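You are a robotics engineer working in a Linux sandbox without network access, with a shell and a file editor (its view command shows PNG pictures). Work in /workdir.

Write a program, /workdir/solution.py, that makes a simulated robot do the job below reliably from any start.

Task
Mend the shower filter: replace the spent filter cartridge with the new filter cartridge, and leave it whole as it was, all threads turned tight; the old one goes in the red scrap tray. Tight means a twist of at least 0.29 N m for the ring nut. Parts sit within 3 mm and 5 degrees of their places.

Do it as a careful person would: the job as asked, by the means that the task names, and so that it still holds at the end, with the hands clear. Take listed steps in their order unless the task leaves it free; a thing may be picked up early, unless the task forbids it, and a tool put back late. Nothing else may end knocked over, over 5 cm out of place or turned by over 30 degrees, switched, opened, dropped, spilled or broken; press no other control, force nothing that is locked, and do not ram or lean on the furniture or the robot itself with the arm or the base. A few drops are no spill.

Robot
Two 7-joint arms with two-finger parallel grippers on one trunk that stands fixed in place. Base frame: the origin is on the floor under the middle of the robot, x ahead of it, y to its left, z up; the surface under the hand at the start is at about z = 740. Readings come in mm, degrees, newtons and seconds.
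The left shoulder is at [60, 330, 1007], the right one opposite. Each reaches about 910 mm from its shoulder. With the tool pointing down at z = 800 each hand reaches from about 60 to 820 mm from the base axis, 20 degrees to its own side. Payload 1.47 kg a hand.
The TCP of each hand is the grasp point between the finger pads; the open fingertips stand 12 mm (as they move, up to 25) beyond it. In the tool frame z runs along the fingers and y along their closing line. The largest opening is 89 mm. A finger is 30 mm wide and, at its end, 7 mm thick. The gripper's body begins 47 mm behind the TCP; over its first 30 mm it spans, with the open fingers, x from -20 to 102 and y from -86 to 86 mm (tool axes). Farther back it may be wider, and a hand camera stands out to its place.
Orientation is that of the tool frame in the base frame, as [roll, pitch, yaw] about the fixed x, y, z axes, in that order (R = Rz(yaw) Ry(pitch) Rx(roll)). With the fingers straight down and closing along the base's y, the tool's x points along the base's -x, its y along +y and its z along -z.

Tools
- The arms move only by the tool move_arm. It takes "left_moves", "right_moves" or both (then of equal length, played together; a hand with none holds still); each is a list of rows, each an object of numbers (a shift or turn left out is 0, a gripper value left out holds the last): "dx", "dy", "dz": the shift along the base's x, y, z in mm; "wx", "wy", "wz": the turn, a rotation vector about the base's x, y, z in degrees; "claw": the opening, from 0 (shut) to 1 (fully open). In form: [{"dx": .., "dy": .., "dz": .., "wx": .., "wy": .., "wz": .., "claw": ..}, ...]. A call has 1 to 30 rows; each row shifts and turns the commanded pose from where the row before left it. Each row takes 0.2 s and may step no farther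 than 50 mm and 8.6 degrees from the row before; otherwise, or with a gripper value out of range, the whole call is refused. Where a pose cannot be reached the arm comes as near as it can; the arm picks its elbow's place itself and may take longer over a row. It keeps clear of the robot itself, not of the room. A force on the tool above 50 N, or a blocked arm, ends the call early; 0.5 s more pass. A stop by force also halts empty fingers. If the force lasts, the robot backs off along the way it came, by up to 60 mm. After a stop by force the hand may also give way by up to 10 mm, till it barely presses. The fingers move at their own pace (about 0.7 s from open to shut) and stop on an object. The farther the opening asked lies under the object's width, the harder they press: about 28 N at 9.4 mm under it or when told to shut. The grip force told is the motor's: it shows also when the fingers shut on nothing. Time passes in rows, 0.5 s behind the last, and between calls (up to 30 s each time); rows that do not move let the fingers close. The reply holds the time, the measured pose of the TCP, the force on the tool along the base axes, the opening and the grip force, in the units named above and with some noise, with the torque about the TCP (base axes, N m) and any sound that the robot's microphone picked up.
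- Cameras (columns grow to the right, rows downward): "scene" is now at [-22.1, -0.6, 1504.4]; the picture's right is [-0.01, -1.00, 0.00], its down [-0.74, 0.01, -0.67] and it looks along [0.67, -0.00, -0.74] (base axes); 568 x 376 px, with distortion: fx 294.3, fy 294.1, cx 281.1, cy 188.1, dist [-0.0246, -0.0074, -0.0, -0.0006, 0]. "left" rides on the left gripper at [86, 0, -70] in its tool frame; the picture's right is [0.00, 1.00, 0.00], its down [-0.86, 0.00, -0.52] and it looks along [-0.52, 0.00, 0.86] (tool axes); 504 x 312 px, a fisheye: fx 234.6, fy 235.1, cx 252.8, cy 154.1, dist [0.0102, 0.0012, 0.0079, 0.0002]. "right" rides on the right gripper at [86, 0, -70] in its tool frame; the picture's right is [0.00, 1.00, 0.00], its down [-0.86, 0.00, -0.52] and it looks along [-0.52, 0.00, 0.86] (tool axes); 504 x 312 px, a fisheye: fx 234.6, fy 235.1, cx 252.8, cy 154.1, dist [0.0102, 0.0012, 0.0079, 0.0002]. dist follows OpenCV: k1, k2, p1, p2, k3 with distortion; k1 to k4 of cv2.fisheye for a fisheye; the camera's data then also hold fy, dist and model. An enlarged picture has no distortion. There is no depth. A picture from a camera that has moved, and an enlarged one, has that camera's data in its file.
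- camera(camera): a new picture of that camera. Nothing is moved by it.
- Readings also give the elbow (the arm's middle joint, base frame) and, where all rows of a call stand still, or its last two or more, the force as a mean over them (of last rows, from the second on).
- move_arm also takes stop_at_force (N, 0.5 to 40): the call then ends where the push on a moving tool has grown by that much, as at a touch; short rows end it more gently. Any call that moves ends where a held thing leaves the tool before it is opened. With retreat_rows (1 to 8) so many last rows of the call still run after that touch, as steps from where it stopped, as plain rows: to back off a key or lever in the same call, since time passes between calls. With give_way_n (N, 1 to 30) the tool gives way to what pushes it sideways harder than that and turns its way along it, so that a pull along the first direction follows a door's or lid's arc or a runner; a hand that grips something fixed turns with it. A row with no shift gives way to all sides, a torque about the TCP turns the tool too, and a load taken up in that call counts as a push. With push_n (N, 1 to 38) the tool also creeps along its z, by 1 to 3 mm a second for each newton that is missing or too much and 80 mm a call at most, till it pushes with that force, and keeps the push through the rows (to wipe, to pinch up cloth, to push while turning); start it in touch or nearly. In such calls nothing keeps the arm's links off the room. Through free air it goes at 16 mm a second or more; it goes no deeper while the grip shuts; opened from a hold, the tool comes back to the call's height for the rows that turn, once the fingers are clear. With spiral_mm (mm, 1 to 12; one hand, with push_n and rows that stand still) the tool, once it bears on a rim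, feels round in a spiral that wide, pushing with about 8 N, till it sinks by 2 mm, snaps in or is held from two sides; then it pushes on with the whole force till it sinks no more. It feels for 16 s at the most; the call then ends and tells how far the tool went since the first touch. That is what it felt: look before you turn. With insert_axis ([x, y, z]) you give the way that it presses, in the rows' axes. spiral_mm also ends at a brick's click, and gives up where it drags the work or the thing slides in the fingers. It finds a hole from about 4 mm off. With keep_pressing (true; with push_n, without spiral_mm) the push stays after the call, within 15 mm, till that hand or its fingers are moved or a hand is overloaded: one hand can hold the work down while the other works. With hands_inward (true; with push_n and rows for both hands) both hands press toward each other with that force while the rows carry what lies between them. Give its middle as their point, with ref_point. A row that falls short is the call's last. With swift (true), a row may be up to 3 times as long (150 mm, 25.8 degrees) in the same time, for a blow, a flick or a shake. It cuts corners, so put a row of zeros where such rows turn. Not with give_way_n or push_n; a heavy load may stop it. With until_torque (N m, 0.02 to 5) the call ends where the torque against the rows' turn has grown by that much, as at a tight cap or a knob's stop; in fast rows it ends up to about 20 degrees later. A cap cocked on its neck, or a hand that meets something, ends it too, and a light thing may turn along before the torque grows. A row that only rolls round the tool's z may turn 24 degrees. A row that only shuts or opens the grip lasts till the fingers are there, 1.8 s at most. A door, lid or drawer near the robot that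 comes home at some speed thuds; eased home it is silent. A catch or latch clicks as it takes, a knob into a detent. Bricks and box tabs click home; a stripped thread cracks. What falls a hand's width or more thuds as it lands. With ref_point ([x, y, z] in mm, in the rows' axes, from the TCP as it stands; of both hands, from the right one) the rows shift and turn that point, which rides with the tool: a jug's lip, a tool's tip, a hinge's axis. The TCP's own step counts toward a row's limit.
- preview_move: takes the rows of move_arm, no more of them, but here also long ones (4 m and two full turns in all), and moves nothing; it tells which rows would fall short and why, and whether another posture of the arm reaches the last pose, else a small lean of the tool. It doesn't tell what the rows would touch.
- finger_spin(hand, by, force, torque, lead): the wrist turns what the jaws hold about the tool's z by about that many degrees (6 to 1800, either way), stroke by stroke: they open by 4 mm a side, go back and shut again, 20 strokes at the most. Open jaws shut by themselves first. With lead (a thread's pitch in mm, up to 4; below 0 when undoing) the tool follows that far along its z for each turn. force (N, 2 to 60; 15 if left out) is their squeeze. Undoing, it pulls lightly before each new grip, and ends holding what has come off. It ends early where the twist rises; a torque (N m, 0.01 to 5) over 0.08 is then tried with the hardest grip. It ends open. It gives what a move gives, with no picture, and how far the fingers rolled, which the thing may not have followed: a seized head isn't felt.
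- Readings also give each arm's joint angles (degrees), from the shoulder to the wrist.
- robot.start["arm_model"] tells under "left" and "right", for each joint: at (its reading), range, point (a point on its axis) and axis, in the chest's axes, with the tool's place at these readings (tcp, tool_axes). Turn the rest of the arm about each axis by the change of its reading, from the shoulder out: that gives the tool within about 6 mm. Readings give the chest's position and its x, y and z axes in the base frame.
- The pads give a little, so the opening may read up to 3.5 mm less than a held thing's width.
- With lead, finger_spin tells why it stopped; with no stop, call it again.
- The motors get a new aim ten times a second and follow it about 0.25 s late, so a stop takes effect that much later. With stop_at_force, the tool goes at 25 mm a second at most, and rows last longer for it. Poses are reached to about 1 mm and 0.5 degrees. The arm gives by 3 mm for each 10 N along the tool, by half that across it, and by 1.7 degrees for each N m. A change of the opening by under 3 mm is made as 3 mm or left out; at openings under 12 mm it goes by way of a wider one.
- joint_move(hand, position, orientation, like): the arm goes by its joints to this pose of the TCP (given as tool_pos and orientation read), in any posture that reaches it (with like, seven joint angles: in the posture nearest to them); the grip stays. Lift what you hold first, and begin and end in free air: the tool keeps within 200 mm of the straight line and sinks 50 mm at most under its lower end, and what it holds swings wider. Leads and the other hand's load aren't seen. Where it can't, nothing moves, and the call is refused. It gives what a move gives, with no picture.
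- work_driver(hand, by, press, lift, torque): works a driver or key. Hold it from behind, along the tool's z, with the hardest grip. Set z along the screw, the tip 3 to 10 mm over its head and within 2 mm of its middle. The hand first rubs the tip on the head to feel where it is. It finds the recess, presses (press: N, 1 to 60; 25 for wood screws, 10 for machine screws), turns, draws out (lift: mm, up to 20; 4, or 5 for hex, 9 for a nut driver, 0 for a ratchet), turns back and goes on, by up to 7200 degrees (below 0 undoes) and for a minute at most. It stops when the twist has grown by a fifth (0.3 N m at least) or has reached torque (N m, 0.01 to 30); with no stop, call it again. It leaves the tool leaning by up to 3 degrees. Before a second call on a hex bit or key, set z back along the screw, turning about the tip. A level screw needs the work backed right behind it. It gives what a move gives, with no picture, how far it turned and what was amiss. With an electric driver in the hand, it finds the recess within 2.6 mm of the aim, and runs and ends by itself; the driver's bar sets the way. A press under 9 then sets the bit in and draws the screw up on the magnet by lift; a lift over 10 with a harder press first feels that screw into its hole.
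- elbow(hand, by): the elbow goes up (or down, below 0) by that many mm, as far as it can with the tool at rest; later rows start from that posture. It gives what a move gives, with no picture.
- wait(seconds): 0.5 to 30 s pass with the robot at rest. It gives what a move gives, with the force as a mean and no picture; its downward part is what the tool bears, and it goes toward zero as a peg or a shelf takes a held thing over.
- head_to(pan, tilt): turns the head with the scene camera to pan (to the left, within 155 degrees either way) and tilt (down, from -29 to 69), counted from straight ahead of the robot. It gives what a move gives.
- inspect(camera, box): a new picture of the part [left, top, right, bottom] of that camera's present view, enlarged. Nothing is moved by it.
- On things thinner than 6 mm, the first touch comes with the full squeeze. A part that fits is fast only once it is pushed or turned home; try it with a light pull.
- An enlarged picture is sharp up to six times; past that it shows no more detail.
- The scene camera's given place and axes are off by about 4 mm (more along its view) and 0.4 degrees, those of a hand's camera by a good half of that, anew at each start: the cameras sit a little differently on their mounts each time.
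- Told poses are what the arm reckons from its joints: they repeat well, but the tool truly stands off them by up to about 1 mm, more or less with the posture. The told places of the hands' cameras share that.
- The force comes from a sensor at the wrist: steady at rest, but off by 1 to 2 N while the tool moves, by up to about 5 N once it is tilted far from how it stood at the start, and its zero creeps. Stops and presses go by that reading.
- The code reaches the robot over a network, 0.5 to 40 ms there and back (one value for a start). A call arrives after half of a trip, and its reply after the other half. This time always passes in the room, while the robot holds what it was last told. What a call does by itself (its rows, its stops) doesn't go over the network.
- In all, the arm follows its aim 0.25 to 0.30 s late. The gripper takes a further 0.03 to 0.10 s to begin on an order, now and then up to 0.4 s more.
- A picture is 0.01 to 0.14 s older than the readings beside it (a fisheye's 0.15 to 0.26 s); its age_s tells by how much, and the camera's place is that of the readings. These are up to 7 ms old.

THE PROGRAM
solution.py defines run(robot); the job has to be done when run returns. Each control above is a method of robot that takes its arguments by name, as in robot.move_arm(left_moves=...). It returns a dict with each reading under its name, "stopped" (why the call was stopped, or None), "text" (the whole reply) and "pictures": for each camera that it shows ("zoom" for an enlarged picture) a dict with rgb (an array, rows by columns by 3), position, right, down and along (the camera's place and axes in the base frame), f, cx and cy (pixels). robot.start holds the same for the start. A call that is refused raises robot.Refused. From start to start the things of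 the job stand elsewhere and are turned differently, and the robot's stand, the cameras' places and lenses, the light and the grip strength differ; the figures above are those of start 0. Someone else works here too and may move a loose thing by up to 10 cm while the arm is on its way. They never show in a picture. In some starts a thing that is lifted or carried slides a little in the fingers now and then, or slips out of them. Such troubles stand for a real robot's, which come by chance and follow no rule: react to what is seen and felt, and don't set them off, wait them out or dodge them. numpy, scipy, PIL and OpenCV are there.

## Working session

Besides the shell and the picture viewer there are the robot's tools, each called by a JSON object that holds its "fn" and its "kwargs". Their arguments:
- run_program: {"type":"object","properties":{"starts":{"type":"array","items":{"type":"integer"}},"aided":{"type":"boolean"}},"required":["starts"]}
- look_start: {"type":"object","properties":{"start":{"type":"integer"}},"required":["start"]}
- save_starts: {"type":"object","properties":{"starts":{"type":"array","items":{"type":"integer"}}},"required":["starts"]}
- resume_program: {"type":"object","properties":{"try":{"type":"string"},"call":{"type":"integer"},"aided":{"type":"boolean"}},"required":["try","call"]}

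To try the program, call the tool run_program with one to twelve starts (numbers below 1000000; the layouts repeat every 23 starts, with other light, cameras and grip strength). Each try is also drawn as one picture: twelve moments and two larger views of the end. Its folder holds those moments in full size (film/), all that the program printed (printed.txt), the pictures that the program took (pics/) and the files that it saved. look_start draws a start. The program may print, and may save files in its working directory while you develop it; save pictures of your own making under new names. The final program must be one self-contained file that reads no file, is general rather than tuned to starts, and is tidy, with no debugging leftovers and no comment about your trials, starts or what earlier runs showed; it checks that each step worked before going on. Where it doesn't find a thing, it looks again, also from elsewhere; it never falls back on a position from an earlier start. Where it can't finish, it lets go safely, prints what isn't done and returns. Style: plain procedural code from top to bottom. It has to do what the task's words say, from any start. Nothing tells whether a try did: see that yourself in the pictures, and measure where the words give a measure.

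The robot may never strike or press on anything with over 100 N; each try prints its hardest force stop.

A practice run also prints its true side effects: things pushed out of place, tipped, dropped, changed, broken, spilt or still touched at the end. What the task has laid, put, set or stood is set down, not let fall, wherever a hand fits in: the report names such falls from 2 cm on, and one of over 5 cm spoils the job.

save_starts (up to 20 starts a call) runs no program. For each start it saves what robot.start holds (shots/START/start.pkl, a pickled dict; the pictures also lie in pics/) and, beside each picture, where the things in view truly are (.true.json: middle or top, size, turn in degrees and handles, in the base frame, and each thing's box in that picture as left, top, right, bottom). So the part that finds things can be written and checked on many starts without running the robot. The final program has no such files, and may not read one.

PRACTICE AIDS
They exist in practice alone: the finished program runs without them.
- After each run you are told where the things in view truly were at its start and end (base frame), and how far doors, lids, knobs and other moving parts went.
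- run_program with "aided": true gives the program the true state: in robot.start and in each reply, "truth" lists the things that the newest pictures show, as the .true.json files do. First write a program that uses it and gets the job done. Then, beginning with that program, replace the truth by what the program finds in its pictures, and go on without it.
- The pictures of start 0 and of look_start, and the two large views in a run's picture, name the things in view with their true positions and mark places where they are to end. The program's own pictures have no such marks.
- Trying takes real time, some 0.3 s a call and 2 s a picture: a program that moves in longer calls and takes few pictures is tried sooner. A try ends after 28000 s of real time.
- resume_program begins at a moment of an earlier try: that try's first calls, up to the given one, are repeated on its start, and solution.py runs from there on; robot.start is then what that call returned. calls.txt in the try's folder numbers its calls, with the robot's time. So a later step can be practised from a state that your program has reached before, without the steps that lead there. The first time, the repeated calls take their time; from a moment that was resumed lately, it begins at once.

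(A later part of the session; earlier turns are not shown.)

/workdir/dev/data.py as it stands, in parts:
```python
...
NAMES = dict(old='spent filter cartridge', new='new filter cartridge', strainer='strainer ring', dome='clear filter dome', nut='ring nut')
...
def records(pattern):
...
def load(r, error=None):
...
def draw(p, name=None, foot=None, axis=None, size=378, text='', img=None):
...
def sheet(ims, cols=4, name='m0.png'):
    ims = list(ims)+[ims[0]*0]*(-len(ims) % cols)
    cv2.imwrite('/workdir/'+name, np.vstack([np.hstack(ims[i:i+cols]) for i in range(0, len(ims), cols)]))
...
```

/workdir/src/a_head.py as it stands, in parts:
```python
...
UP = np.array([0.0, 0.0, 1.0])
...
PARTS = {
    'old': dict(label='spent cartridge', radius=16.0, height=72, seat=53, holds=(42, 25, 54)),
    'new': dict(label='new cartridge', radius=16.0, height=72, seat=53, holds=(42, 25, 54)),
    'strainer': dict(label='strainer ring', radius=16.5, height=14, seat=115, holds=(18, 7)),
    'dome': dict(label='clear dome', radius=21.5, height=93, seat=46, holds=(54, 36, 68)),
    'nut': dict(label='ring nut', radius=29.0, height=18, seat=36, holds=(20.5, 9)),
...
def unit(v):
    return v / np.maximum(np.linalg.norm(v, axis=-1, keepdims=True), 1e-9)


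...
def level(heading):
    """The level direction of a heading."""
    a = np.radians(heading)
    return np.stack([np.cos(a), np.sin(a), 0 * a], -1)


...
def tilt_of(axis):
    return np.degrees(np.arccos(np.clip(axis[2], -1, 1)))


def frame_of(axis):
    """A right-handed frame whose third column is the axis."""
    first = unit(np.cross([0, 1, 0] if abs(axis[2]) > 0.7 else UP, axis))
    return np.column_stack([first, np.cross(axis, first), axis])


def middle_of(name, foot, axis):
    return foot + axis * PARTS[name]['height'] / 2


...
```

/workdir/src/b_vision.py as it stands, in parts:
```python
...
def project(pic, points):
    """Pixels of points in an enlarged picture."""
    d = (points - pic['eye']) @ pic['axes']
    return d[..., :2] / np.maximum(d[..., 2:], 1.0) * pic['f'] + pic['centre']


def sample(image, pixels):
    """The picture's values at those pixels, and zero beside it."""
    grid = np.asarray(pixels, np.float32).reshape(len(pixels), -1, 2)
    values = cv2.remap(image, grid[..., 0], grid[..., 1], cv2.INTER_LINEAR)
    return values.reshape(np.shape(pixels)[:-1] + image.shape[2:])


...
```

```bash
cd /workdir && grep -n "ident\|seen\|pick_up\|Setback\|lower" runs/026_start0/log.txt | cut -c1-200 | head -150
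```

```text
2:   #3 s ident old at [702. 162. 781.] seen 0.85 [705.9 164.6 740.3] tilt 0 head 99 | true [703.0, 162.0, 780.0] tilt 0 err [ 2.9  2.6 -3.7]
3:   #4 s ident new at [ 539. -121.  776.] seen 0.74 [ 539.  -120.5  740.3] tilt 0 head 101 | true [541.0, -120.0, 776.0] tilt 0 err [-2.  -0.5  0.3]
4:   #5 s ident strainer at [ 431. -221.  747.] seen 0.94 [ 427.7 -221.1  740.3] tilt 0 head 143 | true [431.0, -220.0, 747.0] tilt 0 err [-3.3 -1.1  0.3]
5:   #6 s ident dome at [530.  20. 787.] seen 0.77 [537.4  21.4 833.4] tilt 180 head -169 | true [530.0, 20.0, 786.0] tilt 0 err [7.4 1.4 0.9]
6:   #7 s ident nut at [530.  20. 749.] seen 0.55 [528.4  21.2 740.3] tilt 0 head 152 | true [530.0, 20.0, 749.0] tilt 0 err [-1.6  1.2  0.3]
8:pick_up t=656 strainer right [ 442.7 -226.7  771.2  -26.6  -45. ] twist 42 hold 18
9:   #8 r strainer seen 0.96 [ 431.8 -220.9  754.3] tilt 179.8 moved [ 0.9 -0.1 -0.1] | true [431.0, -220.0, 747.0] tilt 0 err [ 0.8 -0.9  0.3]
10:   #9 r strainer seen 0.94 [ 431.3 -220.7  754.4] tilt 179.8 moved [-0.5  0.2  0. ] | true [431.0, -220.0, 747.0] tilt 0 err [ 0.3 -0.7  0.4]
11:   #10 r strainer seen 0.75 [ 430.6 -220.7  772.2] tilt 180.0 moved [-0.1 -0.1 -0.2] | true [430.0, -220.0, 765.0] tilt 0 err [ 0.6 -0.7  0.2]
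12:   #11 r strainer seen 0.77 [ 428.3 -213.8  774.3] tilt 90.3 moved [-0.1  0.   0.3] | true [430.0, -220.0, 774.0] tilt 90 err [ 0.3 -0.5  0.3]
13:lower t=680 [ 423.5 -197.3  770.   -73.4   45.2] twist 93 now [ 423.5 -197.9  788.5  -73.4   45.1] held [-2.4 -0.2 21. ] False
15:   #12 r strainer seen 0.99 [ 427.9 -214.3  757. ] tilt 90.2 moved [-0.7 -0.7 -0.2] | true [430.0, -221.0, 757.0] tilt 90 err [-0.1  0.   0. ]
17:   #15 s ident old at [702. 162. 781.] seen 0.85 [705.9 164.7 740.3] tilt 0 head 104 | true [703.0, 162.0, 780.0] tilt 0 err [ 2.9  2.7 -3.7]
18:   #16 s ident new at [ 539. -121.  776.] seen 0.72 [ 539.  -120.5  740.3] tilt 0 head 97 | true [541.0, -120.0, 776.0] tilt 0 err [-2.  -0.5  0.3]
19:   #17 s ident strainer at [ 430. -221.  757.] seen 0.94 [ 425.2 -214.6  756.8] tilt 90 head -74 | true [430.0, -221.0, 757.0] tilt 90 err [-2.9 -0.3 -0.1]
20:   #18 s ident dome at [530.  20. 787.] seen 0.77 [528.4  21.1 740.3] tilt 0 head 2 | true [530.0, 20.0, 786.0] tilt 0 err [-1.6  1.1  0.8]
21:   #19 s ident nut at [530.  20. 749.] seen 0.53 [528.5  21.2 740.3] tilt 0 head -175 | true [530.0, 20.0, 749.0] tilt 0 err [-1.5  1.2  0.3]
23:   #20 r strainer seen 1.00 [ 428.4 -214.7  756.7] tilt 90.2 moved [ 0.5 -0.4 -0.3] | true [430.0, -221.0, 757.0] tilt 90 err [ 0.4 -0.4 -0.3]
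24:   #21 l strainer seen 0.99 [ 428.2 -214.4  756.8] tilt 90.2 moved [ 0.4 -0.2 -0.2] | true [430.0, -221.0, 757.0] tilt 90 err [ 0.2 -0.1 -0.2]
25:pick_up t=708 strainer right [ 433.  -231.5  771.5  106.7    0. ] twist 268 hold 18
26:   #22 r strainer seen 1.00 [ 427.5 -213.1  757.2] tilt 90.2 moved [-0.3  1.2  0.2] | true [430.0, -221.0, 757.0] tilt 90 err [-0.5  1.2  0.2]
27:   #23 r strainer seen 0.89 [ 427.8 -213.3  757.2] tilt 90.2 moved [ 0.3 -0.2  0. ] | true [430.0, -221.0, 757.0] tilt 90 err [-0.2  1.   0.2]
28:   #24 r strainer seen 0.64 [ 428.4 -213.2  773.8] tilt 90.2 moved [ 0.1  0.1 -0.7] | true [431.0, -221.0, 774.0] tilt 90 err [-0.6  1.1 -0.2]
29:   #25 r strainer seen 0.75 [ 428.4 -212.5  763.6] tilt 87.1 moved [ -0.4   0.7 -11.2] | true [429.0, -220.0, 764.0] tilt 90 err [ 0.2  0.5 -0. ]
30:lower t=736 [ 431.7 -233.4  782.7 -263.4    3. ] twist 278 now [ 431.4 -233.3  790.2 -263.6    2.8] held [-19.2   0.2  26.9] False
32:   #26 r strainer seen 1.00 [ 429.6 -212.1  756.3] tilt 90.3 moved [-0.4  0.8  0.1] | true [431.0, -220.0, 756.0] tilt 90 err [-0.6  1.   0.2]
34:   #29 s ident old at [702. 162. 781.] seen 0.85 [705.9 164.8 740.3] tilt 0 head 107 | true [703.0, 162.0, 780.0] tilt 0 err [ 2.9  2.8 -3.7]
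35:   #30 s ident new at [ 539. -121.  776.] seen 0.72 [ 539.  -120.6  740.3] tilt 0 head 92 | true [541.0, -120.0, 776.0] tilt 0 err [-2.  -0.6  0.3]
36:   #31 s ident strainer at [ 430. -219.  756.] seen 0.93 [ 428.1 -227.7  756.9] tilt 90 head 96 | true [431.0, -220.0, 756.0] tilt 90 err [-3.6 -0.7  0.9]
37:   #32 s ident dome at [530.  20. 787.] seen 0.77 [528.4  21.1 740.3] tilt 0 head -4 | true [530.0, 20.0, 786.0] tilt 0 err [-1.6  1.1  0.8]
38:   #33 s ident nut at [530.  20. 749.] seen 0.56 [528.5  21.2 740.3] tilt 0 head 144 | true [530.0, 20.0, 749.0] tilt 0 err [-1.5  1.2  0.3]
40:   #34 r strainer seen 1.00 [ 430.1 -213.7  756.2] tilt 90.3 moved [ 0.5 -1.6 -0. ] | true [431.0, -220.0, 756.0] tilt 90 err [-0.1 -0.6  0.2]
41:   #35 l strainer seen 0.95 [ 429.9 -213.4  756.5] tilt 90.3 moved [ 0.3 -1.4  0.2] | true [431.0, -220.0, 756.0] tilt 90 err [-0.3 -0.4  0.4]
44:   #38 s ident old at [702. 162. 781.] seen 0.85 [705.9 164.7 740.3] tilt 0 head 108 | true [703.0, 162.0, 780.0] tilt 0 err [ 2.9  2.7 -3.7]
45:   #39 s ident new at [ 539. -121.  776.] seen 0.72 [ 539.  -120.6  740.3] tilt 0 head 96 | true [541.0, -120.0, 776.0] tilt 0 err [-2.  -0.6  0.3]
46:   #40 s ident strainer at [ 430. -219.  756.] seen 0.93 [ 428.1 -227.7  756.9] tilt 90 head 96 | true [431.0, -220.0, 756.0] tilt 90 err [-3.6 -0.7  0.9]
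47:   #41 s ident dome at [530.  20. 787.] seen 0.77 [528.4  21.1 740.3] tilt 0 head -1 | true [530.0, 20.0, 786.0] tilt 0 err [-1.6  1.1  0.8]
48:   #42 s ident nut at [530.  20. 749.] seen 0.53 [528.4  21.2 740.3] tilt 0 head 178 | true [530.0, 20.0, 749.0] tilt 0 err [-1.6  1.2  0.3]
50:   #43 r nut seen 0.48 [530.5  19.8 740.7] tilt 0.1 moved [ 0.5 -0.2  0.3] | true [530.0, 20.0, 749.0] tilt 0 err [ 0.5 -0.2  0.7]
51:   #44 l nut seen 0.58 [530.1  20.  740.9] tilt 0.1 moved [0.1 0.  0.6] | true [530.0, 20.0, 749.0] tilt 0 err [0.1 0.  0.9]
52:   #45 r dome seen 0.88 [530.3  19.6 740.5] tilt 0.1 moved [-0.2 -0.2  0.3] | true [530.0, 20.0, 786.0] tilt 0 err [ 0.2 -0.4  1. ]
53:   #46 l dome seen 0.90 [530.3  19.7 740.7] tilt 0.1 moved [-0.2 -0.1  0.5] | true [530.0, 20.0, 786.0] tilt 0 err [ 0.2 -0.2  1.2]
54:pick_up t=812 nut right [519.1  21.2 768.7  -6.3  45. ] twist 44 hold 20.5
55:   #47 r nut seen 0.45 [531.1  19.7 759.2] tilt 176.6 moved [ 1.2 -0.3  0.9] | true [530.0, 20.0, 749.0] tilt 0 err [ 0.6 -0.3  1.2]
56:   #48 r nut seen 0.86 [529.7  19.9 758.5] tilt 179.8 moved [-1.5  0.2 -0.7] | true [530.0, 20.0, 749.0] tilt 0 err [-0.3 -0.2  0.5]
57:   #49 r nut seen 0.80 [531.6  19.6 868.7] tilt 179.9 moved [ 1.5 -0.5  0. ] | true [531.0, 20.0, 859.0] tilt 0 err [ 0.6 -0.4  0.7]
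58:   #50 r nut seen 0.84 [433.1 -68.  787.5] tilt 89.9 moved [ 0.  -0.   0.4] | true [429.0, -59.0, 788.0] tilt 90 err [ 0.1 -1.  -0.5]
59:lower t=845 [439.  -77.6 782.3 -63.9 -45.1] twist 98 now [439.4 -77.4 800.5 -63.9 -45.2] held [-1.6 -0.3 16.7] False
61:   #51 r nut seen 0.81 [415.4 -78.3 769.8] tilt 90.2 moved [-19.2  -9.6   1. ] | true [411.0, -69.0, 769.0] tilt 90 err [ 0.5 -1.2  0.8]
63:   #54 s ident old at [702. 162. 781.] seen 0.86 [705.9 164.7 740.3] tilt 0 head 107 | true [703.0, 162.0, 780.0] tilt 0 err [ 2.9  2.7 -3.7]
64:   #55 s ident new at [ 539. -121.  776.] seen 0.72 [ 539.  -120.6  740.3] tilt 0 head 83 | true [541.0, -120.0, 776.0] tilt 0 err [-2.  -0.6  0.3]
65:   #56 s ident strainer at [ 430. -219.  756.] seen 0.94 [ 428.1 -227.7  756.9] tilt 90 head 96 | true [431.0, -220.0, 756.0] tilt 90 err [-3.6 -0.7  0.9]
66:   #57 s ident dome at [530.  20. 787.] seen 0.82 [528.8  20.8 740.3] tilt 0 head -18 | true [531.0, 20.0, 786.0] tilt 0 err [-2.2  0.8  0.8]
67:   #58 s ident nut at [412. -70. 770.] seen 0.92 [404.2 -60.6 769.5] tilt 90 head -64 | true [411.0, -69.0, 769.0] tilt 90 err [-2.8  0.3  0.4]
69:   #59 r nut seen 0.94 [415.2 -78.  769.5] tilt 90.2 moved [-0.3  0.3 -0.3] | true [411.0, -69.0, 769.0] tilt 90 err [ 0.2 -0.9  0.5]
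70:   #60 l nut seen 0.97 [414.7 -78.1 770.1] tilt 90.2 moved [-0.8  0.2  0.3] | true [411.0, -69.0, 769.0] tilt 90 err [-0.3 -1.   1.1]
71:pick_up t=874 nut right [402.7 -52.1 777.  295.8  50. ] twist 103 hold 20.5
72:   #61 r nut seen 0.49 [414.  -77.5 770. ] tilt 90.2 moved [-1.4  0.8  0.2] | true [411.0, -69.0, 769.0] tilt 90 err [-0.9 -0.4  1. ]
73:   #62 r nut seen 0.72 [414.5 -77.5 770.4] tilt 94.6 moved [0.5 0.  0.3] | true [411.0, -69.0, 769.0] tilt 90 err [-0.4 -0.4  0.6]
74:   #63 r nut seen 0.66 [414.5 -77.8 788.1] tilt 94.8 moved [ 0.  -0.8 -0.1] | true [411.0, -69.0, 787.0] tilt 90 err [-0.4 -0.8  0.4]
76:Setback: the ring nut slipped out of the fingers.
78:   #66 s ident old at [702. 162. 781.] seen 0.85 [705.9 164.8 740.3] tilt 0 head 103 | true [703.0, 162.0, 780.0] tilt 0 err [ 2.9  2.8 -3.7]
79:   #67 s ident new at [ 539. -121.  776.] seen 0.72 [ 539.  -120.6  740.3] tilt 0 head 77 | true [541.0, -120.0, 776.0] tilt 0 err [-2.  -0.6  0.3]
80:   #68 s ident strainer at [ 430. -219.  756.] seen 0.94 [ 428.1 -227.7  756.9] tilt 90 head 96 | true [431.0, -220.0, 756.0] tilt 90 err [-3.6 -0.7  0.9]
81:   #69 s ident dome at [530.  20. 787.] seen 0.82 [537.9  21.1 833.4] tilt 180 head -176 | true [531.0, 20.0, 786.0] tilt 0 err [6.9 1.1 0.9]
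82:   #70 s ident nut at [450. 221. 762.] seen 0.52 [453.3 216.7 740.3] tilt 0 head -142 | true [456.0, 214.0, 749.0] tilt 180 err [-2.7  2.7  0.3]
84:   #71 r nut seen 0.66 [456.  213.9 740.9] tilt 0.0 moved [ 2.7 -2.9  0.5] | true [456.0, 214.0, 749.0] tilt 180 err [ 0.  -0.1  0.9]
85:   #72 l nut seen 0.61 [455.5 214.1 740.5] tilt 0.0 moved [ 2.2 -2.6  0.1] | true [456.0, 214.0, 749.0] tilt 180 err [-0.5  0.1  0.5]
86:pick_up t=927 dome left [523.1  17.2 805.3  19.6  35. ] twist 54 hold 54
87:   #73 l dome seen 0.95 [530.4  19.4 740.3] tilt 0.1 moved [-0.1 -0.4  0.1] | true [531.0, 20.0, 786.0] tilt 0 err [-0.7 -0.6  0.8]
88:   #74 l dome seen 0.75 [530.5  19.5 740.4] tilt 0.1 moved [0.1 0.  0.1] | true [531.0, 20.0, 786.0] tilt 0 err [-0.5 -0.5  0.9]
89:   #75 l dome seen 0.82 [530.5  19.7 758.9] tilt 0.4 moved [-0.5 -0.1  0.5] | true [531.0, 20.0, 805.0] tilt 1 err [-0.8 -0.2  0.4]
90:   #76 l dome seen 0.77 [498.2 -14.8 780.9] tilt 90.3 moved [-0.   0.2  0.2] | true [530.0, 19.0, 780.0] tilt 90 err [-0.1  0.3  0.7]
91:lower t=948 [542.6  33.  768.9  46.6 -55.2] twist 78 now [542.5  32.9 787.5  46.7 -55. ] held [31.1  0.2 57.1] False
93:   #77 l dome seen 0.91 [490.5  -6.4 764.9] tilt 92.1 moved [-7.7  7.8  0. ] | true [523.0, 27.0, 763.0] tilt 92 err [ 0.  -0.2  0.2]
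96:   #80 s ident old at [702. 162. 781.] seen 0.86 [705.9 164.7 740.3] tilt 0 head 107 | true [703.0, 162.0, 780.0] tilt 0 err [ 2.9  2.7 -3.7]
97:   #81 s ident new at [ 539. -121.  776.] seen 0.72 [ 538.9 -120.6  740.3] tilt 0 head 92 | true [541.0, -120.0, 776.0] tilt 0 err [-2.1 -0.6  0.3]
98:   #82 s ident strainer at [ 430. -219.  756.] seen 0.93 [ 428.1 -227.7  756.9] tilt 90 head 96 | true [431.0, -220.0, 756.0] tilt 90 err [-3.6 -0.7  0.9]
99:   #83 s ident dome at [523.  27. 763.] seen 0.93 [560.7  69.1 761.8] tilt 89 head -134 | true [523.0, 27.0, 763.0] tilt 92 err [ 5.3  8.7 -0.1]
100:   #84 s ident nut at [453. 217. 749.] seen 0.52 [453.4 216.7 740.3] tilt 0 head -137 | true [456.0, 214.0, 749.0] tilt 180 err [-2.6  2.7  0.3]
102:   #85 r dome seen 0.94 [562.4  66.9 761.5] tilt 88.7 moved [ 1.7 -2.2 -0.3] | true [523.0, 27.0, 763.0] tilt 92 err [ 7.1  6.5 -0.4]
103:   #86 l dome seen 0.95 [562.5  67.4 761.7] tilt 88.7 moved [ 1.9 -1.7 -0.2] | true [523.0, 27.0, 763.0] tilt 92 err [ 7.2  7.  -0.3]
104:pick_up t=979 dome left [539.4  47.1 773.4  46.  -38. ] twist 77 hold 54
105:   #87 l dome seen 0.88 [490.6  -6.4 764.5] tilt 91.3 moved [-5.4 -8.6  0.6] | true [523.0, 27.0, 763.0] tilt 92 err [-0.   0.1  0.4]
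107:   #90 s ident old at [702. 162. 781.] seen 0.85 [705.8 164.6 740.3] tilt 0 head 102 | true [703.0, 162.0, 780.0] tilt 0 err [ 2.8  2.6 -3.7]
108:   #91 s ident new at [ 539. -121.  776.] seen 0.72 [ 539.  -120.5  740.3] tilt 0 head 98 | true [541.0, -120.0, 776.0] tilt 0 err [-2.  -0.5  0.3]
109:   #92 s ident strainer at [ 430. -219.  756.] seen 0.94 [ 428.1 -227.7  756.9] tilt 90 head 96 | true [431.0, -220.0, 756.0] tilt 90 err [-3.6 -0.7  0.9]
110:   #93 s ident dome at [523.  27. 763.] seen 0.92 [560.7  69.1 761.8] tilt 89 head -134 | true [523.0, 27.0, 763.0] tilt 92 err [ 5.4  8.7 -0.1]
111:   #94 s ident nut at [453. 217. 749.] seen 0.53 [453.4 216.7 740.3] tilt 0 head -146 | true [456.0, 214.0, 749.0] tilt 180 err [-2.6  2.7  0.3]
113:   #95 r dome seen 0.94 [562.2  67.2 761.7] tilt 88.7 moved [ 1.5 -1.8 -0.1] | true [523.0, 27.0, 763.0] tilt 92 err [ 6.9  6.8 -0.3]
114:   #96 l dome seen 0.95 [562.4  67.4 761.7] tilt 88.7 moved [ 1.6 -1.7 -0.2] | true [523.0, 27.0, 763.0] tilt 92 err [ 7.   7.  -0.3]
```

```bash
cd /workdir/dev && cat > /tmp/v.py <<'E'
from data import *
R = {r['n']: r for r in records('026_start0')}
ims = []
for n in (12,13,14,20,21,22,34,35,51,52,61,62,70,71,72,84):
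    r = R[n]; p = load(r)
    ims.append(draw(p, size=380, text='#%d %s %s' % (n, r['camera'], r.get('name', r.get('ident')))))
sheet(ims, 4)
E
PYTHONPATH=. python3 /tmp/v.py
```

```text
Traceback (most recent call last):
  File "/tmp/v.py", line 1, in <module>
    from data import *
  File "/workdir/dev/data.py", line 1, in <module>
    import sys, json, glob, pickle, time, os, numpy as np, cv2
ModuleNotFoundError: No module named 'cv2'
```

```bash
cd /workdir/dev && echo $PYTHONPATH; cp /tmp/v.py v1.py; python3 v1.py
```

```text
(no output)
```

View /workdir/m0.png

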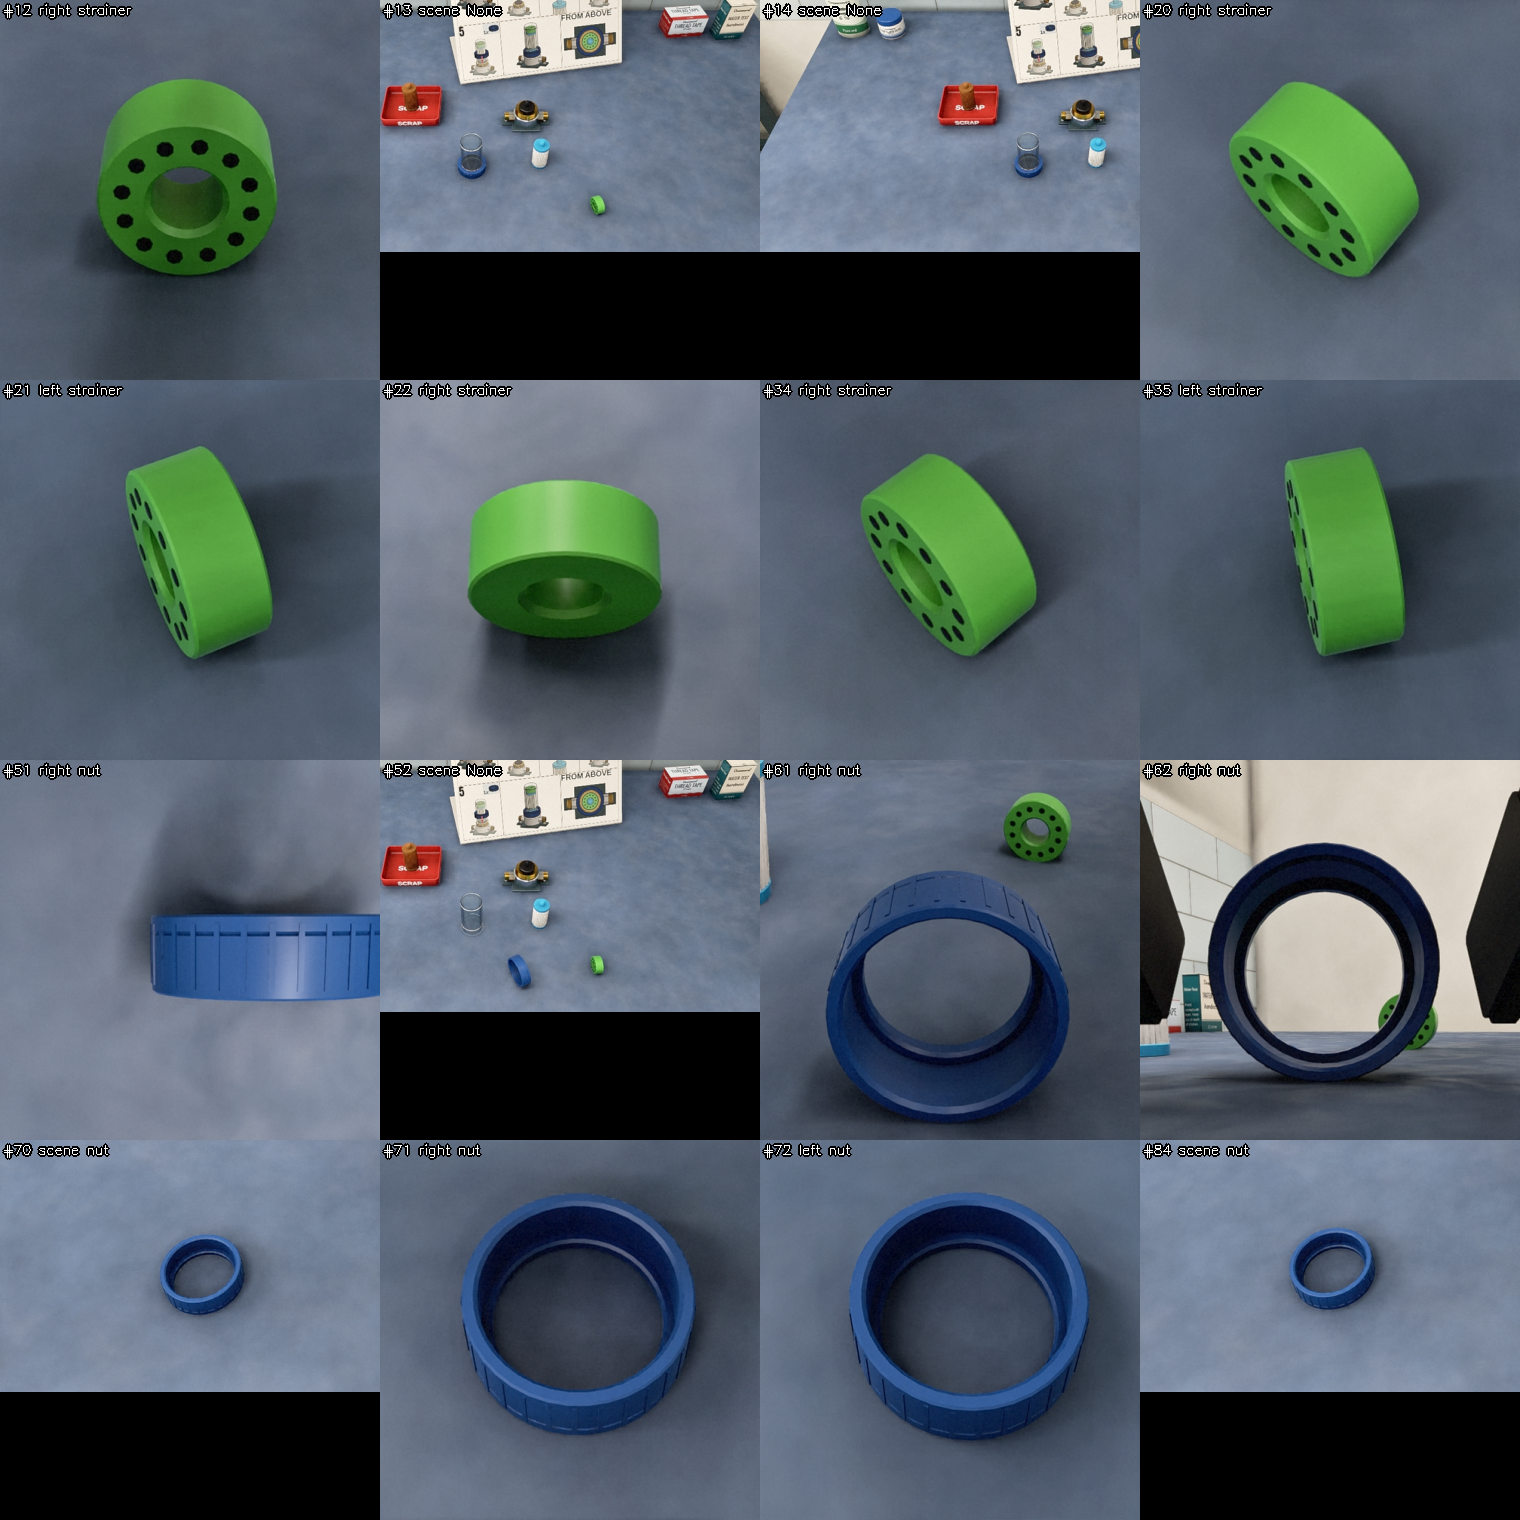

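```bash
cd /workdir/dev && cat > v1.py <<'E'
from data import *
R = {r['n']: r for r in records('026_start0')}
Q = {r['n']: r for r in records('025_start0')}
ims = []
for r in [R[n] for n in (6,45,69,73,77,83,85,86,87)]+[Q[n] for n in (38,40,41)]:
    p = load(r)
    if r['camera'] == 'scene':
        c = project(p, r['point']).astype(int); h = 130
        p['raw'] = p['raw'][max(c[1]-h,0):c[1]+h, c[0]-h:c[0]+h]
    ims.append(draw(p, size=380, text='#%d %s %s' % (r['n'], r['camera'], r.get('name', r.get('ident')))))
sheet(ims, 4)
E
python3 v1.py
```

```text
(no output)
```

View /workdir/m0.png

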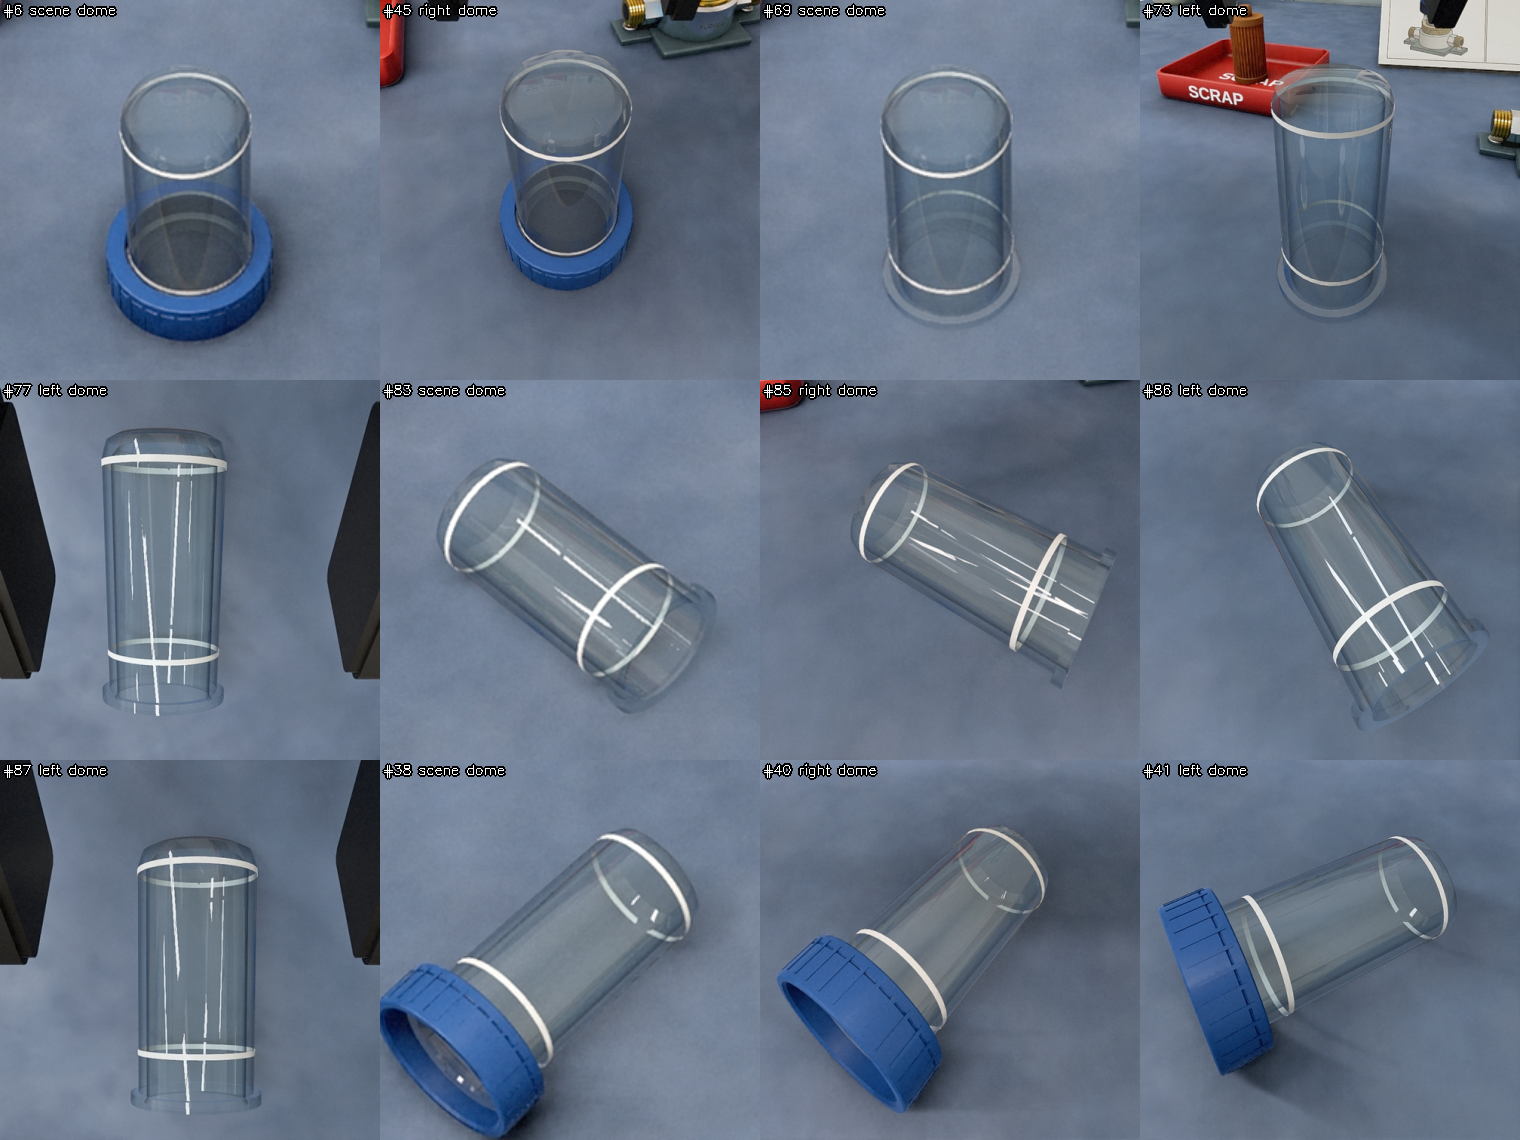

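```bash
cd /workdir/dev && cat > fl.py <<'E'
from data import *
def ring_contrast(pic, foot, axis, one, other):
    frame = frame_of(axis)
    rings = [foot + (r * level(np.arange(0, 360, 4.0)) + UP * z) @ frame.T for r, z in (one, other)]
    a, b = np.log(sample(pic['rgb'], project(pic, np.array(rings))) + 4)
    return np.linalg.norm(a - b, axis=1)
acc = {}
for r in records('02[2-6]*')+records('018*'):
    name = r.get('name') or r.get('ident')
    if name not in ('strainer', 'nut', 'dome') or r['held'] or r.get('out') is None or r.get('seen', 1) < .4: continue
    t = r['truth'].get(NAMES[name])
    if not t: continue
    p = load(r); foot, axis = r['out']; h = PARTS[name]['height']
    facing = unit(p['eye']-foot) @ axis
    z = h if facing > 0 else 0
    if name == 'strainer': v = np.percentile(ring_contrast(p, foot, axis, (11.7, z), (14.8, z)), [50, 70, 85])
    if name == 'nut': v = np.percentile(ring_contrast(p, foot, axis, (23.4, z), (27, z)), [30, 50, 70])
    if name == 'dome':
        v = np.r_[np.percentile(ring_contrast(p, foot, axis, (23.3, 1.5), (27, -2.5)), [50, 75]), np.percentile(ring_contrast(p, foot+axis*103.3, -axis, (23.3, 1.5), (27, -2.5)), [50, 75])]
    err = np.linalg.norm(middle_of(name, foot, axis)-t['centre'])
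    acc.setdefault((name, r['camera'] == 'scene'), []).append('%s #%d tilt %.0f true %s facing %.2f err %.0f z %.0f %s' % (r['run'], r['n'], tilt_of(axis), t['tilt'], facing, err, foot[2], v))
for k in sorted(acc):
    print(k, len(acc[k]))
    L = acc[k]
    odd = [l for l in L if l.startswith(('025', '026'))]; rest = [l for l in L if l not in odd]
    print('\n'.join(odd[::1 if not k[1] else 2]+rest[::max(1, len(rest)//8)]))
E
python3 fl.py
```

```text
('dome', False) 56
025_start0 #28 tilt 0 true 0 facing 0.79 err 1 z 740 [0.44 0.74 0.17 0.36]
025_start0 #29 tilt 0 true 0 facing 0.54 err 1 z 740 [0.66 1.33 1.73 4.36]
025_start0 #32 tilt 95 true 94 facing 0.24 err 1 z 768 [0.49 0.84 0.06 0.11]
025_start0 #40 tilt 95 true 94 facing -0.23 err 2 z 769 [0.27 0.69 0.08 0.16]
025_start0 #41 tilt 95 true 94 facing -0.08 err 2 z 769 [0.14 0.29 0.08 0.11]
025_start0 #53 tilt 95 true 94 facing 0.16 err 1 z 768 [0.29 1.07 0.1  0.18]
025_start0 #54 tilt 95 true 94 facing 0.36 err 1 z 769 [0.27 0.97 0.24 0.42]
025_start0 #57 tilt 0 true 0 facing 0.73 err 1 z 740 [0.   0.11 0.87 1.8 ]
025_start0 #65 tilt 0 true 0 facing 0.89 err 2 z 741 [0.41 0.95 0.09 0.19]
025_start0 #66 tilt 0 true 0 facing 0.89 err 2 z 741 [0.42 0.97 0.13 1.96]
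026_start0 #45 tilt 0 true 0 facing 0.89 err 1 z 740 [0.4 0.9 0.1 0.2]
026_start0 #46 tilt 0 true 0 facing 0.89 err 1 z 741 [0.4  0.82 0.1  1.52]
026_start0 #73 tilt 0 true 0 facing 0.78 err 1 z 740 [0.26 0.41 0.57 1.13]
026_start0 #74 tilt 0 true 0 facing 0.53 err 1 z 740 [0.3  0.5  0.18 5.5 ]
026_start0 #77 tilt 92 true 92 facing 0.28 err 0 z 765 [0.19 0.45 0.05 5.11]
026_start0 #85 tilt 89 true 92 facing 0.48 err 10 z 762 [0.08 0.2  0.42 0.53]
026_start0 #86 tilt 89 true 92 facing 0.62 err 10 z 762 [0.06 0.11 0.18 0.35]
026_start0 #87 tilt 91 true 92 facing 0.19 err 0 z 765 [0.15 0.4  0.04 0.1 ]
026_start0 #95 tilt 89 true 92 facing 0.47 err 10 z 762 [0.06 0.19 0.43 0.56]
026_start0 #96 tilt 89 true 92 facing 0.62 err 10 z 762 [0.06 0.11 0.2  0.37]
024_start0 #20 tilt 0 true 0 facing 0.63 err 1 z 786 [0.43 0.62 0.02 0.34]
024_start0 #118 tilt 0 true 0 facing 0.53 err 1 z 740 [0.67 1.38 1.66 4.28]
024_start9 #23 tilt 0 true 0 facing 0.77 err 1 z 740 [0.47 0.86 1.24 2.66]
018_start0 #15 tilt 1 true 0 facing 0.63 err 3 z 789 [0.75 1.31 0.06 0.39]
018_start0 #41 tilt 1 true 0 facing 0.51 err 3 z 742 [0.35 0.51 0.64 4.34]
018_start15 #20 tilt 2 true 0 facing 0.79 err 3 z 738 [0.19 0.44 1.54 2.43]
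018_start2 #14 tilt 5 true 0 facing 0.54 err 2 z 787 [0.79 1.18 0.2  5.19]
018_start5 #17 tilt 1 true 0 facing 0.52 err 3 z 787 [0.62 1.57 0.12 2.68]
018_start7 #17 tilt 2 true 0 facing 0.78 err 3 z 739 [0.17 0.26 0.17 0.29]
('dome', True) 28
025_start0 #6 tilt 180 true 0 facing -0.77 err 8 z 833 [0.04 0.07 0.66 1.18]
025_start0 #24 tilt 0 true 0 facing 0.81 err 2 z 740 [0.64 0.9  0.05 0.09]
025_start0 #49 tilt 86 true 94 facing 0.42 err 7 z 762 [0.07 0.25 0.41 1.  ]
026_start0 #6 tilt 180 true 0 facing -0.77 err 8 z 833 [0.04 0.09 0.67 1.27]
026_start0 #32 tilt 0 true 0 facing 0.81 err 2 z 740 [0.58 0.95 0.05 0.09]
026_start0 #57 tilt 0 true 0 facing 0.81 err 2 z 740 [0.15 0.22 0.05 0.09]
026_start0 #83 tilt 89 true 92 facing 0.50 err 10 z 762 [0.05 0.08 0.34 0.42]
024_start0 #31 tilt 0 true 0 facing 0.81 err 2 z 740 [0.61 0.96 0.05 0.08]
024_start0 #42 tilt 0 true 0 facing 0.81 err 2 z 740 [0.61 0.96 0.05 0.09]
024_start0 #52 tilt 0 true 0 facing 0.81 err 2 z 740 [0.62 0.95 0.06 0.12]
024_start0 #60 tilt 0 true 0 facing 0.81 err 2 z 740 [0.6  0.91 0.06 0.11]
024_start0 #69 tilt 0 true 0 facing 0.81 err 2 z 740 [0.59 0.96 0.12 0.56]
024_start0 #82 tilt 0 true 0 facing 0.81 err 2 z 740 [0.59 0.94 0.05 0.09]
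024_start0 #94 tilt 0 true 0 facing 0.81 err 2 z 740 [0.64 0.95 0.04 0.08]
024_start0 #105 tilt 0 true 0 facing 0.81 err 2 z 740 [0.58 0.92 0.05 0.09]
024_start0 #115 tilt 0 true 0 facing 0.81 err 2 z 740 [0.62 0.97 0.05 0.09]
024_start9 #30 tilt 0 true 0 facing 0.80 err 2 z 741 [0.71 1.07 0.03 0.05]
024_start9 #41 tilt 0 true 0 facing 0.80 err 2 z 741 [0.73 1.08 0.03 0.05]
024_start9 #53 tilt 0 true 0 facing 0.80 err 2 z 741 [0.73 1.11 0.02 0.06]
024_start9 #64 tilt 0 true 0 facing 0.80 err 2 z 741 [0.75 1.08 0.03 0.06]
024_start9 #74 tilt 0 true 0 facing 0.80 err 2 z 741 [0.72 1.08 0.03 0.06]
('nut', False) 38
025_start0 #42 tilt 88 true 91 facing 0.45 err 0 z 769 [0.86 1.17 1.57]
025_start0 #43 tilt 88 true 91 facing 0.34 err 0 z 769 [0.72 0.85 1.02]
025_start0 #67 tilt 0 true 0 facing 0.89 err 1 z 740 [0.15 0.2  0.38]
025_start0 #68 tilt 0 true 0 facing 0.89 err 1 z 741 [0.14 0.22 0.38]
026_start0 #43 tilt 0 true 0 facing 0.89 err 1 z 741 [0.14 0.19 0.38]
026_start0 #44 tilt 0 true 0 facing 0.89 err 1 z 741 [0.13 0.24 0.44]
026_start0 #47 tilt 177 true 0 facing -0.63 err 1 z 759 [0.42 0.66 0.97]
026_start0 #48 tilt 180 true 0 facing 0.02 err 1 z 759 [0.18 0.29 0.56]
026_start0 #51 tilt 90 true 90 facing 0.01 err 2 z 770 [0.14 0.23 0.28]
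026_start0 #59 tilt 90 true 90 facing 0.36 err 1 z 770 [0.62 0.9  1.15]
026_start0 #60 tilt 90 true 90 facing 0.27 err 2 z 770 [0.55 1.23 1.67]
026_start0 #61 tilt 90 true 90 facing 0.82 err 1 z 770 [0.92 1.47 2.08]
026_start0 #62 tilt 95 true 90 facing 1.00 err 1 z 770 [0.43 0.85 1.6 ]
026_start0 #71 tilt 0 true 180 facing 0.89 err 1 z 741 [1.62 1.96 2.5 ]
026_start0 #72 tilt 0 true 180 facing 0.89 err 1 z 740 [1.7  2.23 3.11]
024_start0 #16 tilt 0 true 0 facing 0.88 err 1 z 785 [0.11 0.19 0.4 ]
024_start0 #130 tilt 0 true 0 facing 0.89 err 1 z 777 [0.07 0.18 0.47]
024_start9 #88 tilt 0 true 0 facing 0.87 err 1 z 785 [0.17 0.3  0.45]
018_start0 #14 tilt 2 true 0 facing 0.71 err 2 z 741 [0.09 0.21 0.67]
018_start0 #46 tilt 1 true 0 facing 0.13 err 1 z 740 [0.19 0.42 0.72]
018_start0 #50 tilt 2 true 0 facing 0.41 err 1 z 776 [0.06 0.11 0.24]
018_start15 #49 tilt 2 true 0 facing 0.70 err 2 z 741 [0.07 0.12 0.35]
018_start15 #53 tilt 2 true 0 facing 0.52 err 2 z 785 [0.11 0.22 0.47]
018_start2 #13 tilt 2 true 0 facing 0.70 err 1 z 740 [0.08 0.12 0.51]
018_start7 #12 tilt 2 true 0 facing 0.70 err 2 z 741 [0.09 0.13 0.34]
018_start7 #44 tilt 0 true 0 facing 0.13 err 1 z 740 [0.23 0.42 0.72]
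018_start7 #48 tilt 2 true 0 facing 0.41 err 1 z 775 [0.06 0.14 0.32]
('nut', True) 30
025_start0 #7 tilt 0 true 0 facing 0.81 err 2 z 740 [0.22 0.29 0.42]
025_start0 #25 tilt 0 true 0 facing 0.81 err 2 z 740 [0.22 0.29 0.43]
025_start0 #50 tilt 92 true 91 facing -0.29 err 4 z 770 [0.5  0.66 0.82]
026_start0 #7 tilt 0 true 0 facing 0.81 err 2 z 740 [0.21 0.29 0.43]
026_start0 #33 tilt 0 true 0 facing 0.81 err 2 z 740 [0.22 0.29 0.44]
026_start0 #58 tilt 90 true 90 facing -0.29 err 3 z 769 [0.63 0.82 1.3 ]
026_start0 #84 tilt 0 true 180 facing 0.83 err 4 z 740 [1.19 2.26 2.82]
024_start0 #32 tilt 0 true 0 facing 0.81 err 2 z 740 [0.22 0.31 0.44]
024_start0 #53 tilt 0 true 0 facing 0.81 err 2 z 740 [0.21 0.29 0.43]
024_start0 #70 tilt 0 true 0 facing 0.81 err 2 z 740 [0.21 0.28 0.43]
024_start0 #95 tilt 0 true 0 facing 0.81 err 2 z 740 [0.22 0.27 0.42]
024_start0 #116 tilt 0 true 0 facing 0.81 err 2 z 740 [0.23 0.3  0.42]
024_start9 #31 tilt 0 true 0 facing 0.80 err 1 z 741 [0.16 0.24 0.46]
024_start9 #54 tilt 180 true 0 facing -0.80 err 1 z 759 [0.2  0.26 0.44]
024_start9 #75 tilt 0 true 0 facing 0.80 err 1 z 741 [0.16 0.25 0.43]
('strainer', False) 110
025_start0 #15 tilt 0 true 0 facing 0.89 err 1 z 740 [0.58 2.88 3.  ]
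025_start0 #16 tilt 0 true 0 facing 0.89 err 1 z 740 [0.88 3.03 3.18]
025_start0 #17 tilt 180 true 0 facing -0.88 err 1 z 754 [0.56 2.8  2.92]
025_start0 #18 tilt 180 true 0 facing -0.87 err 1 z 755 [0.87 3.11 3.21]
025_start0 #26 tilt 180 true 0 facing -0.88 err 1 z 754 [0.65 2.87 2.98]
025_start0 #27 tilt 180 true 0 facing -0.87 err 1 z 755 [0.86 3.07 3.14]
026_start0 #8 tilt 180 true 0 facing -1.00 err 1 z 754 [0.56 1.51 1.67]
026_start0 #9 tilt 180 true 0 facing -1.00 err 1 z 754 [0.51 1.31 1.49]
026_start0 #12 tilt 90 true 90 facing -0.76 err 0 z 757 [0.39 2.88 3.12]
026_start0 #20 tilt 90 true 90 facing -0.34 err 1 z 757 [0.93 2.9  3.1 ]
026_start0 #21 tilt 90 true 90 facing -0.17 err 0 z 757 [1.14 2.33 2.65]
026_start0 #22 tilt 90 true 90 facing 0.49 err 1 z 757 [0.11 0.16 0.21]
026_start0 #23 tilt 90 true 90 facing 0.77 err 1 z 757 [0.2  0.27 0.38]
026_start0 #26 tilt 90 true 90 facing 0.52 err 1 z 756 [0.12 0.15 0.2 ]
026_start0 #34 tilt 90 true 90 facing -0.28 err 1 z 756 [1.   2.62 2.92]
026_start0 #35 tilt 90 true 90 facing -0.09 err 1 z 756 [1.04 1.51 1.82]
024_start0 #4 tilt 0 true 0 facing 0.53 err 6 z 859 [0.35 0.76 0.93]
024_start0 #107 tilt 0 true 0 facing 0.83 err 1 z 740 [0.58 2.98 3.07]
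024_start9 #32 tilt 0 true 0 facing 0.45 err 1 z 856 [0.71 1.5  1.84]
018_start0 #7 tilt 0 true 0 facing 0.78 err 3 z 857 [0.24 1.21 1.26]
018_start15 #5 tilt 0 true 0 facing 0.66 err 7 z 855 [0.36 1.1  1.16]
018_start15 #43 tilt 1 true 0 facing 0.58 err 1 z 855 [0.98 2.27 2.51]
018_start2 #35 tilt 0 true 0 facing 0.31 err 1 z 740 [0.53 0.87 1.27]
018_start7 #3 tilt 0 true 0 facing 0.55 err 6 z 860 [0.4  0.8  0.91]
018_start9 #3 tilt 0 true 0 facing 0.53 err 2 z 853 [0.35 0.72 0.85]
('strainer', True) 30
025_start0 #5 tilt 0 true 0 facing 0.84 err 4 z 740 [0.54 2.12 3.23]
025_start0 #23 tilt 0 true 0 facing 0.84 err 3 z 740 [0.54 2.13 3.2 ]
025_start0 #48 tilt 0 true 0 facing 0.84 err 4 z 740 [0.52 2.13 3.16]
026_start0 #5 tilt 0 true 0 facing 0.84 err 3 z 740 [0.54 2.07 3.15]
026_start0 #31 tilt 90 true 90 facing 0.30 err 4 z 757 [0.51 0.94 1.37]
026_start0 #56 tilt 90 true 90 facing 0.30 err 4 z 757 [0.47 0.86 1.34]
026_start0 #82 tilt 90 true 90 facing 0.30 err 4 z 757 [0.54 0.91 1.33]
024_start0 #3 tilt 0 true 0 facing 0.69 err 7 z 859 [0.43 1.07 1.3 ]
024_start0 #41 tilt 0 true 0 facing 0.84 err 3 z 740 [0.53 2.14 3.23]
024_start0 #59 tilt 0 true 0 facing 0.84 err 3 z 740 [0.53 2.11 3.19]
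024_start0 #81 tilt 0 true 0 facing 0.84 err 3 z 740 [0.57 2.1  3.23]
024_start0 #104 tilt 0 true 0 facing 0.84 err 3 z 740 [0.57 2.17 3.18]
024_start9 #3 tilt 0 true 0 facing 0.67 err 2 z 855 [0.4  0.79 1.08]
024_start9 #40 tilt 180 true 0 facing -0.81 err 2 z 755 [0.59 1.68 2.75]
024_start9 #63 tilt 180 true 0 facing -0.81 err 2 z 755 [0.59 1.65 2.73]
```

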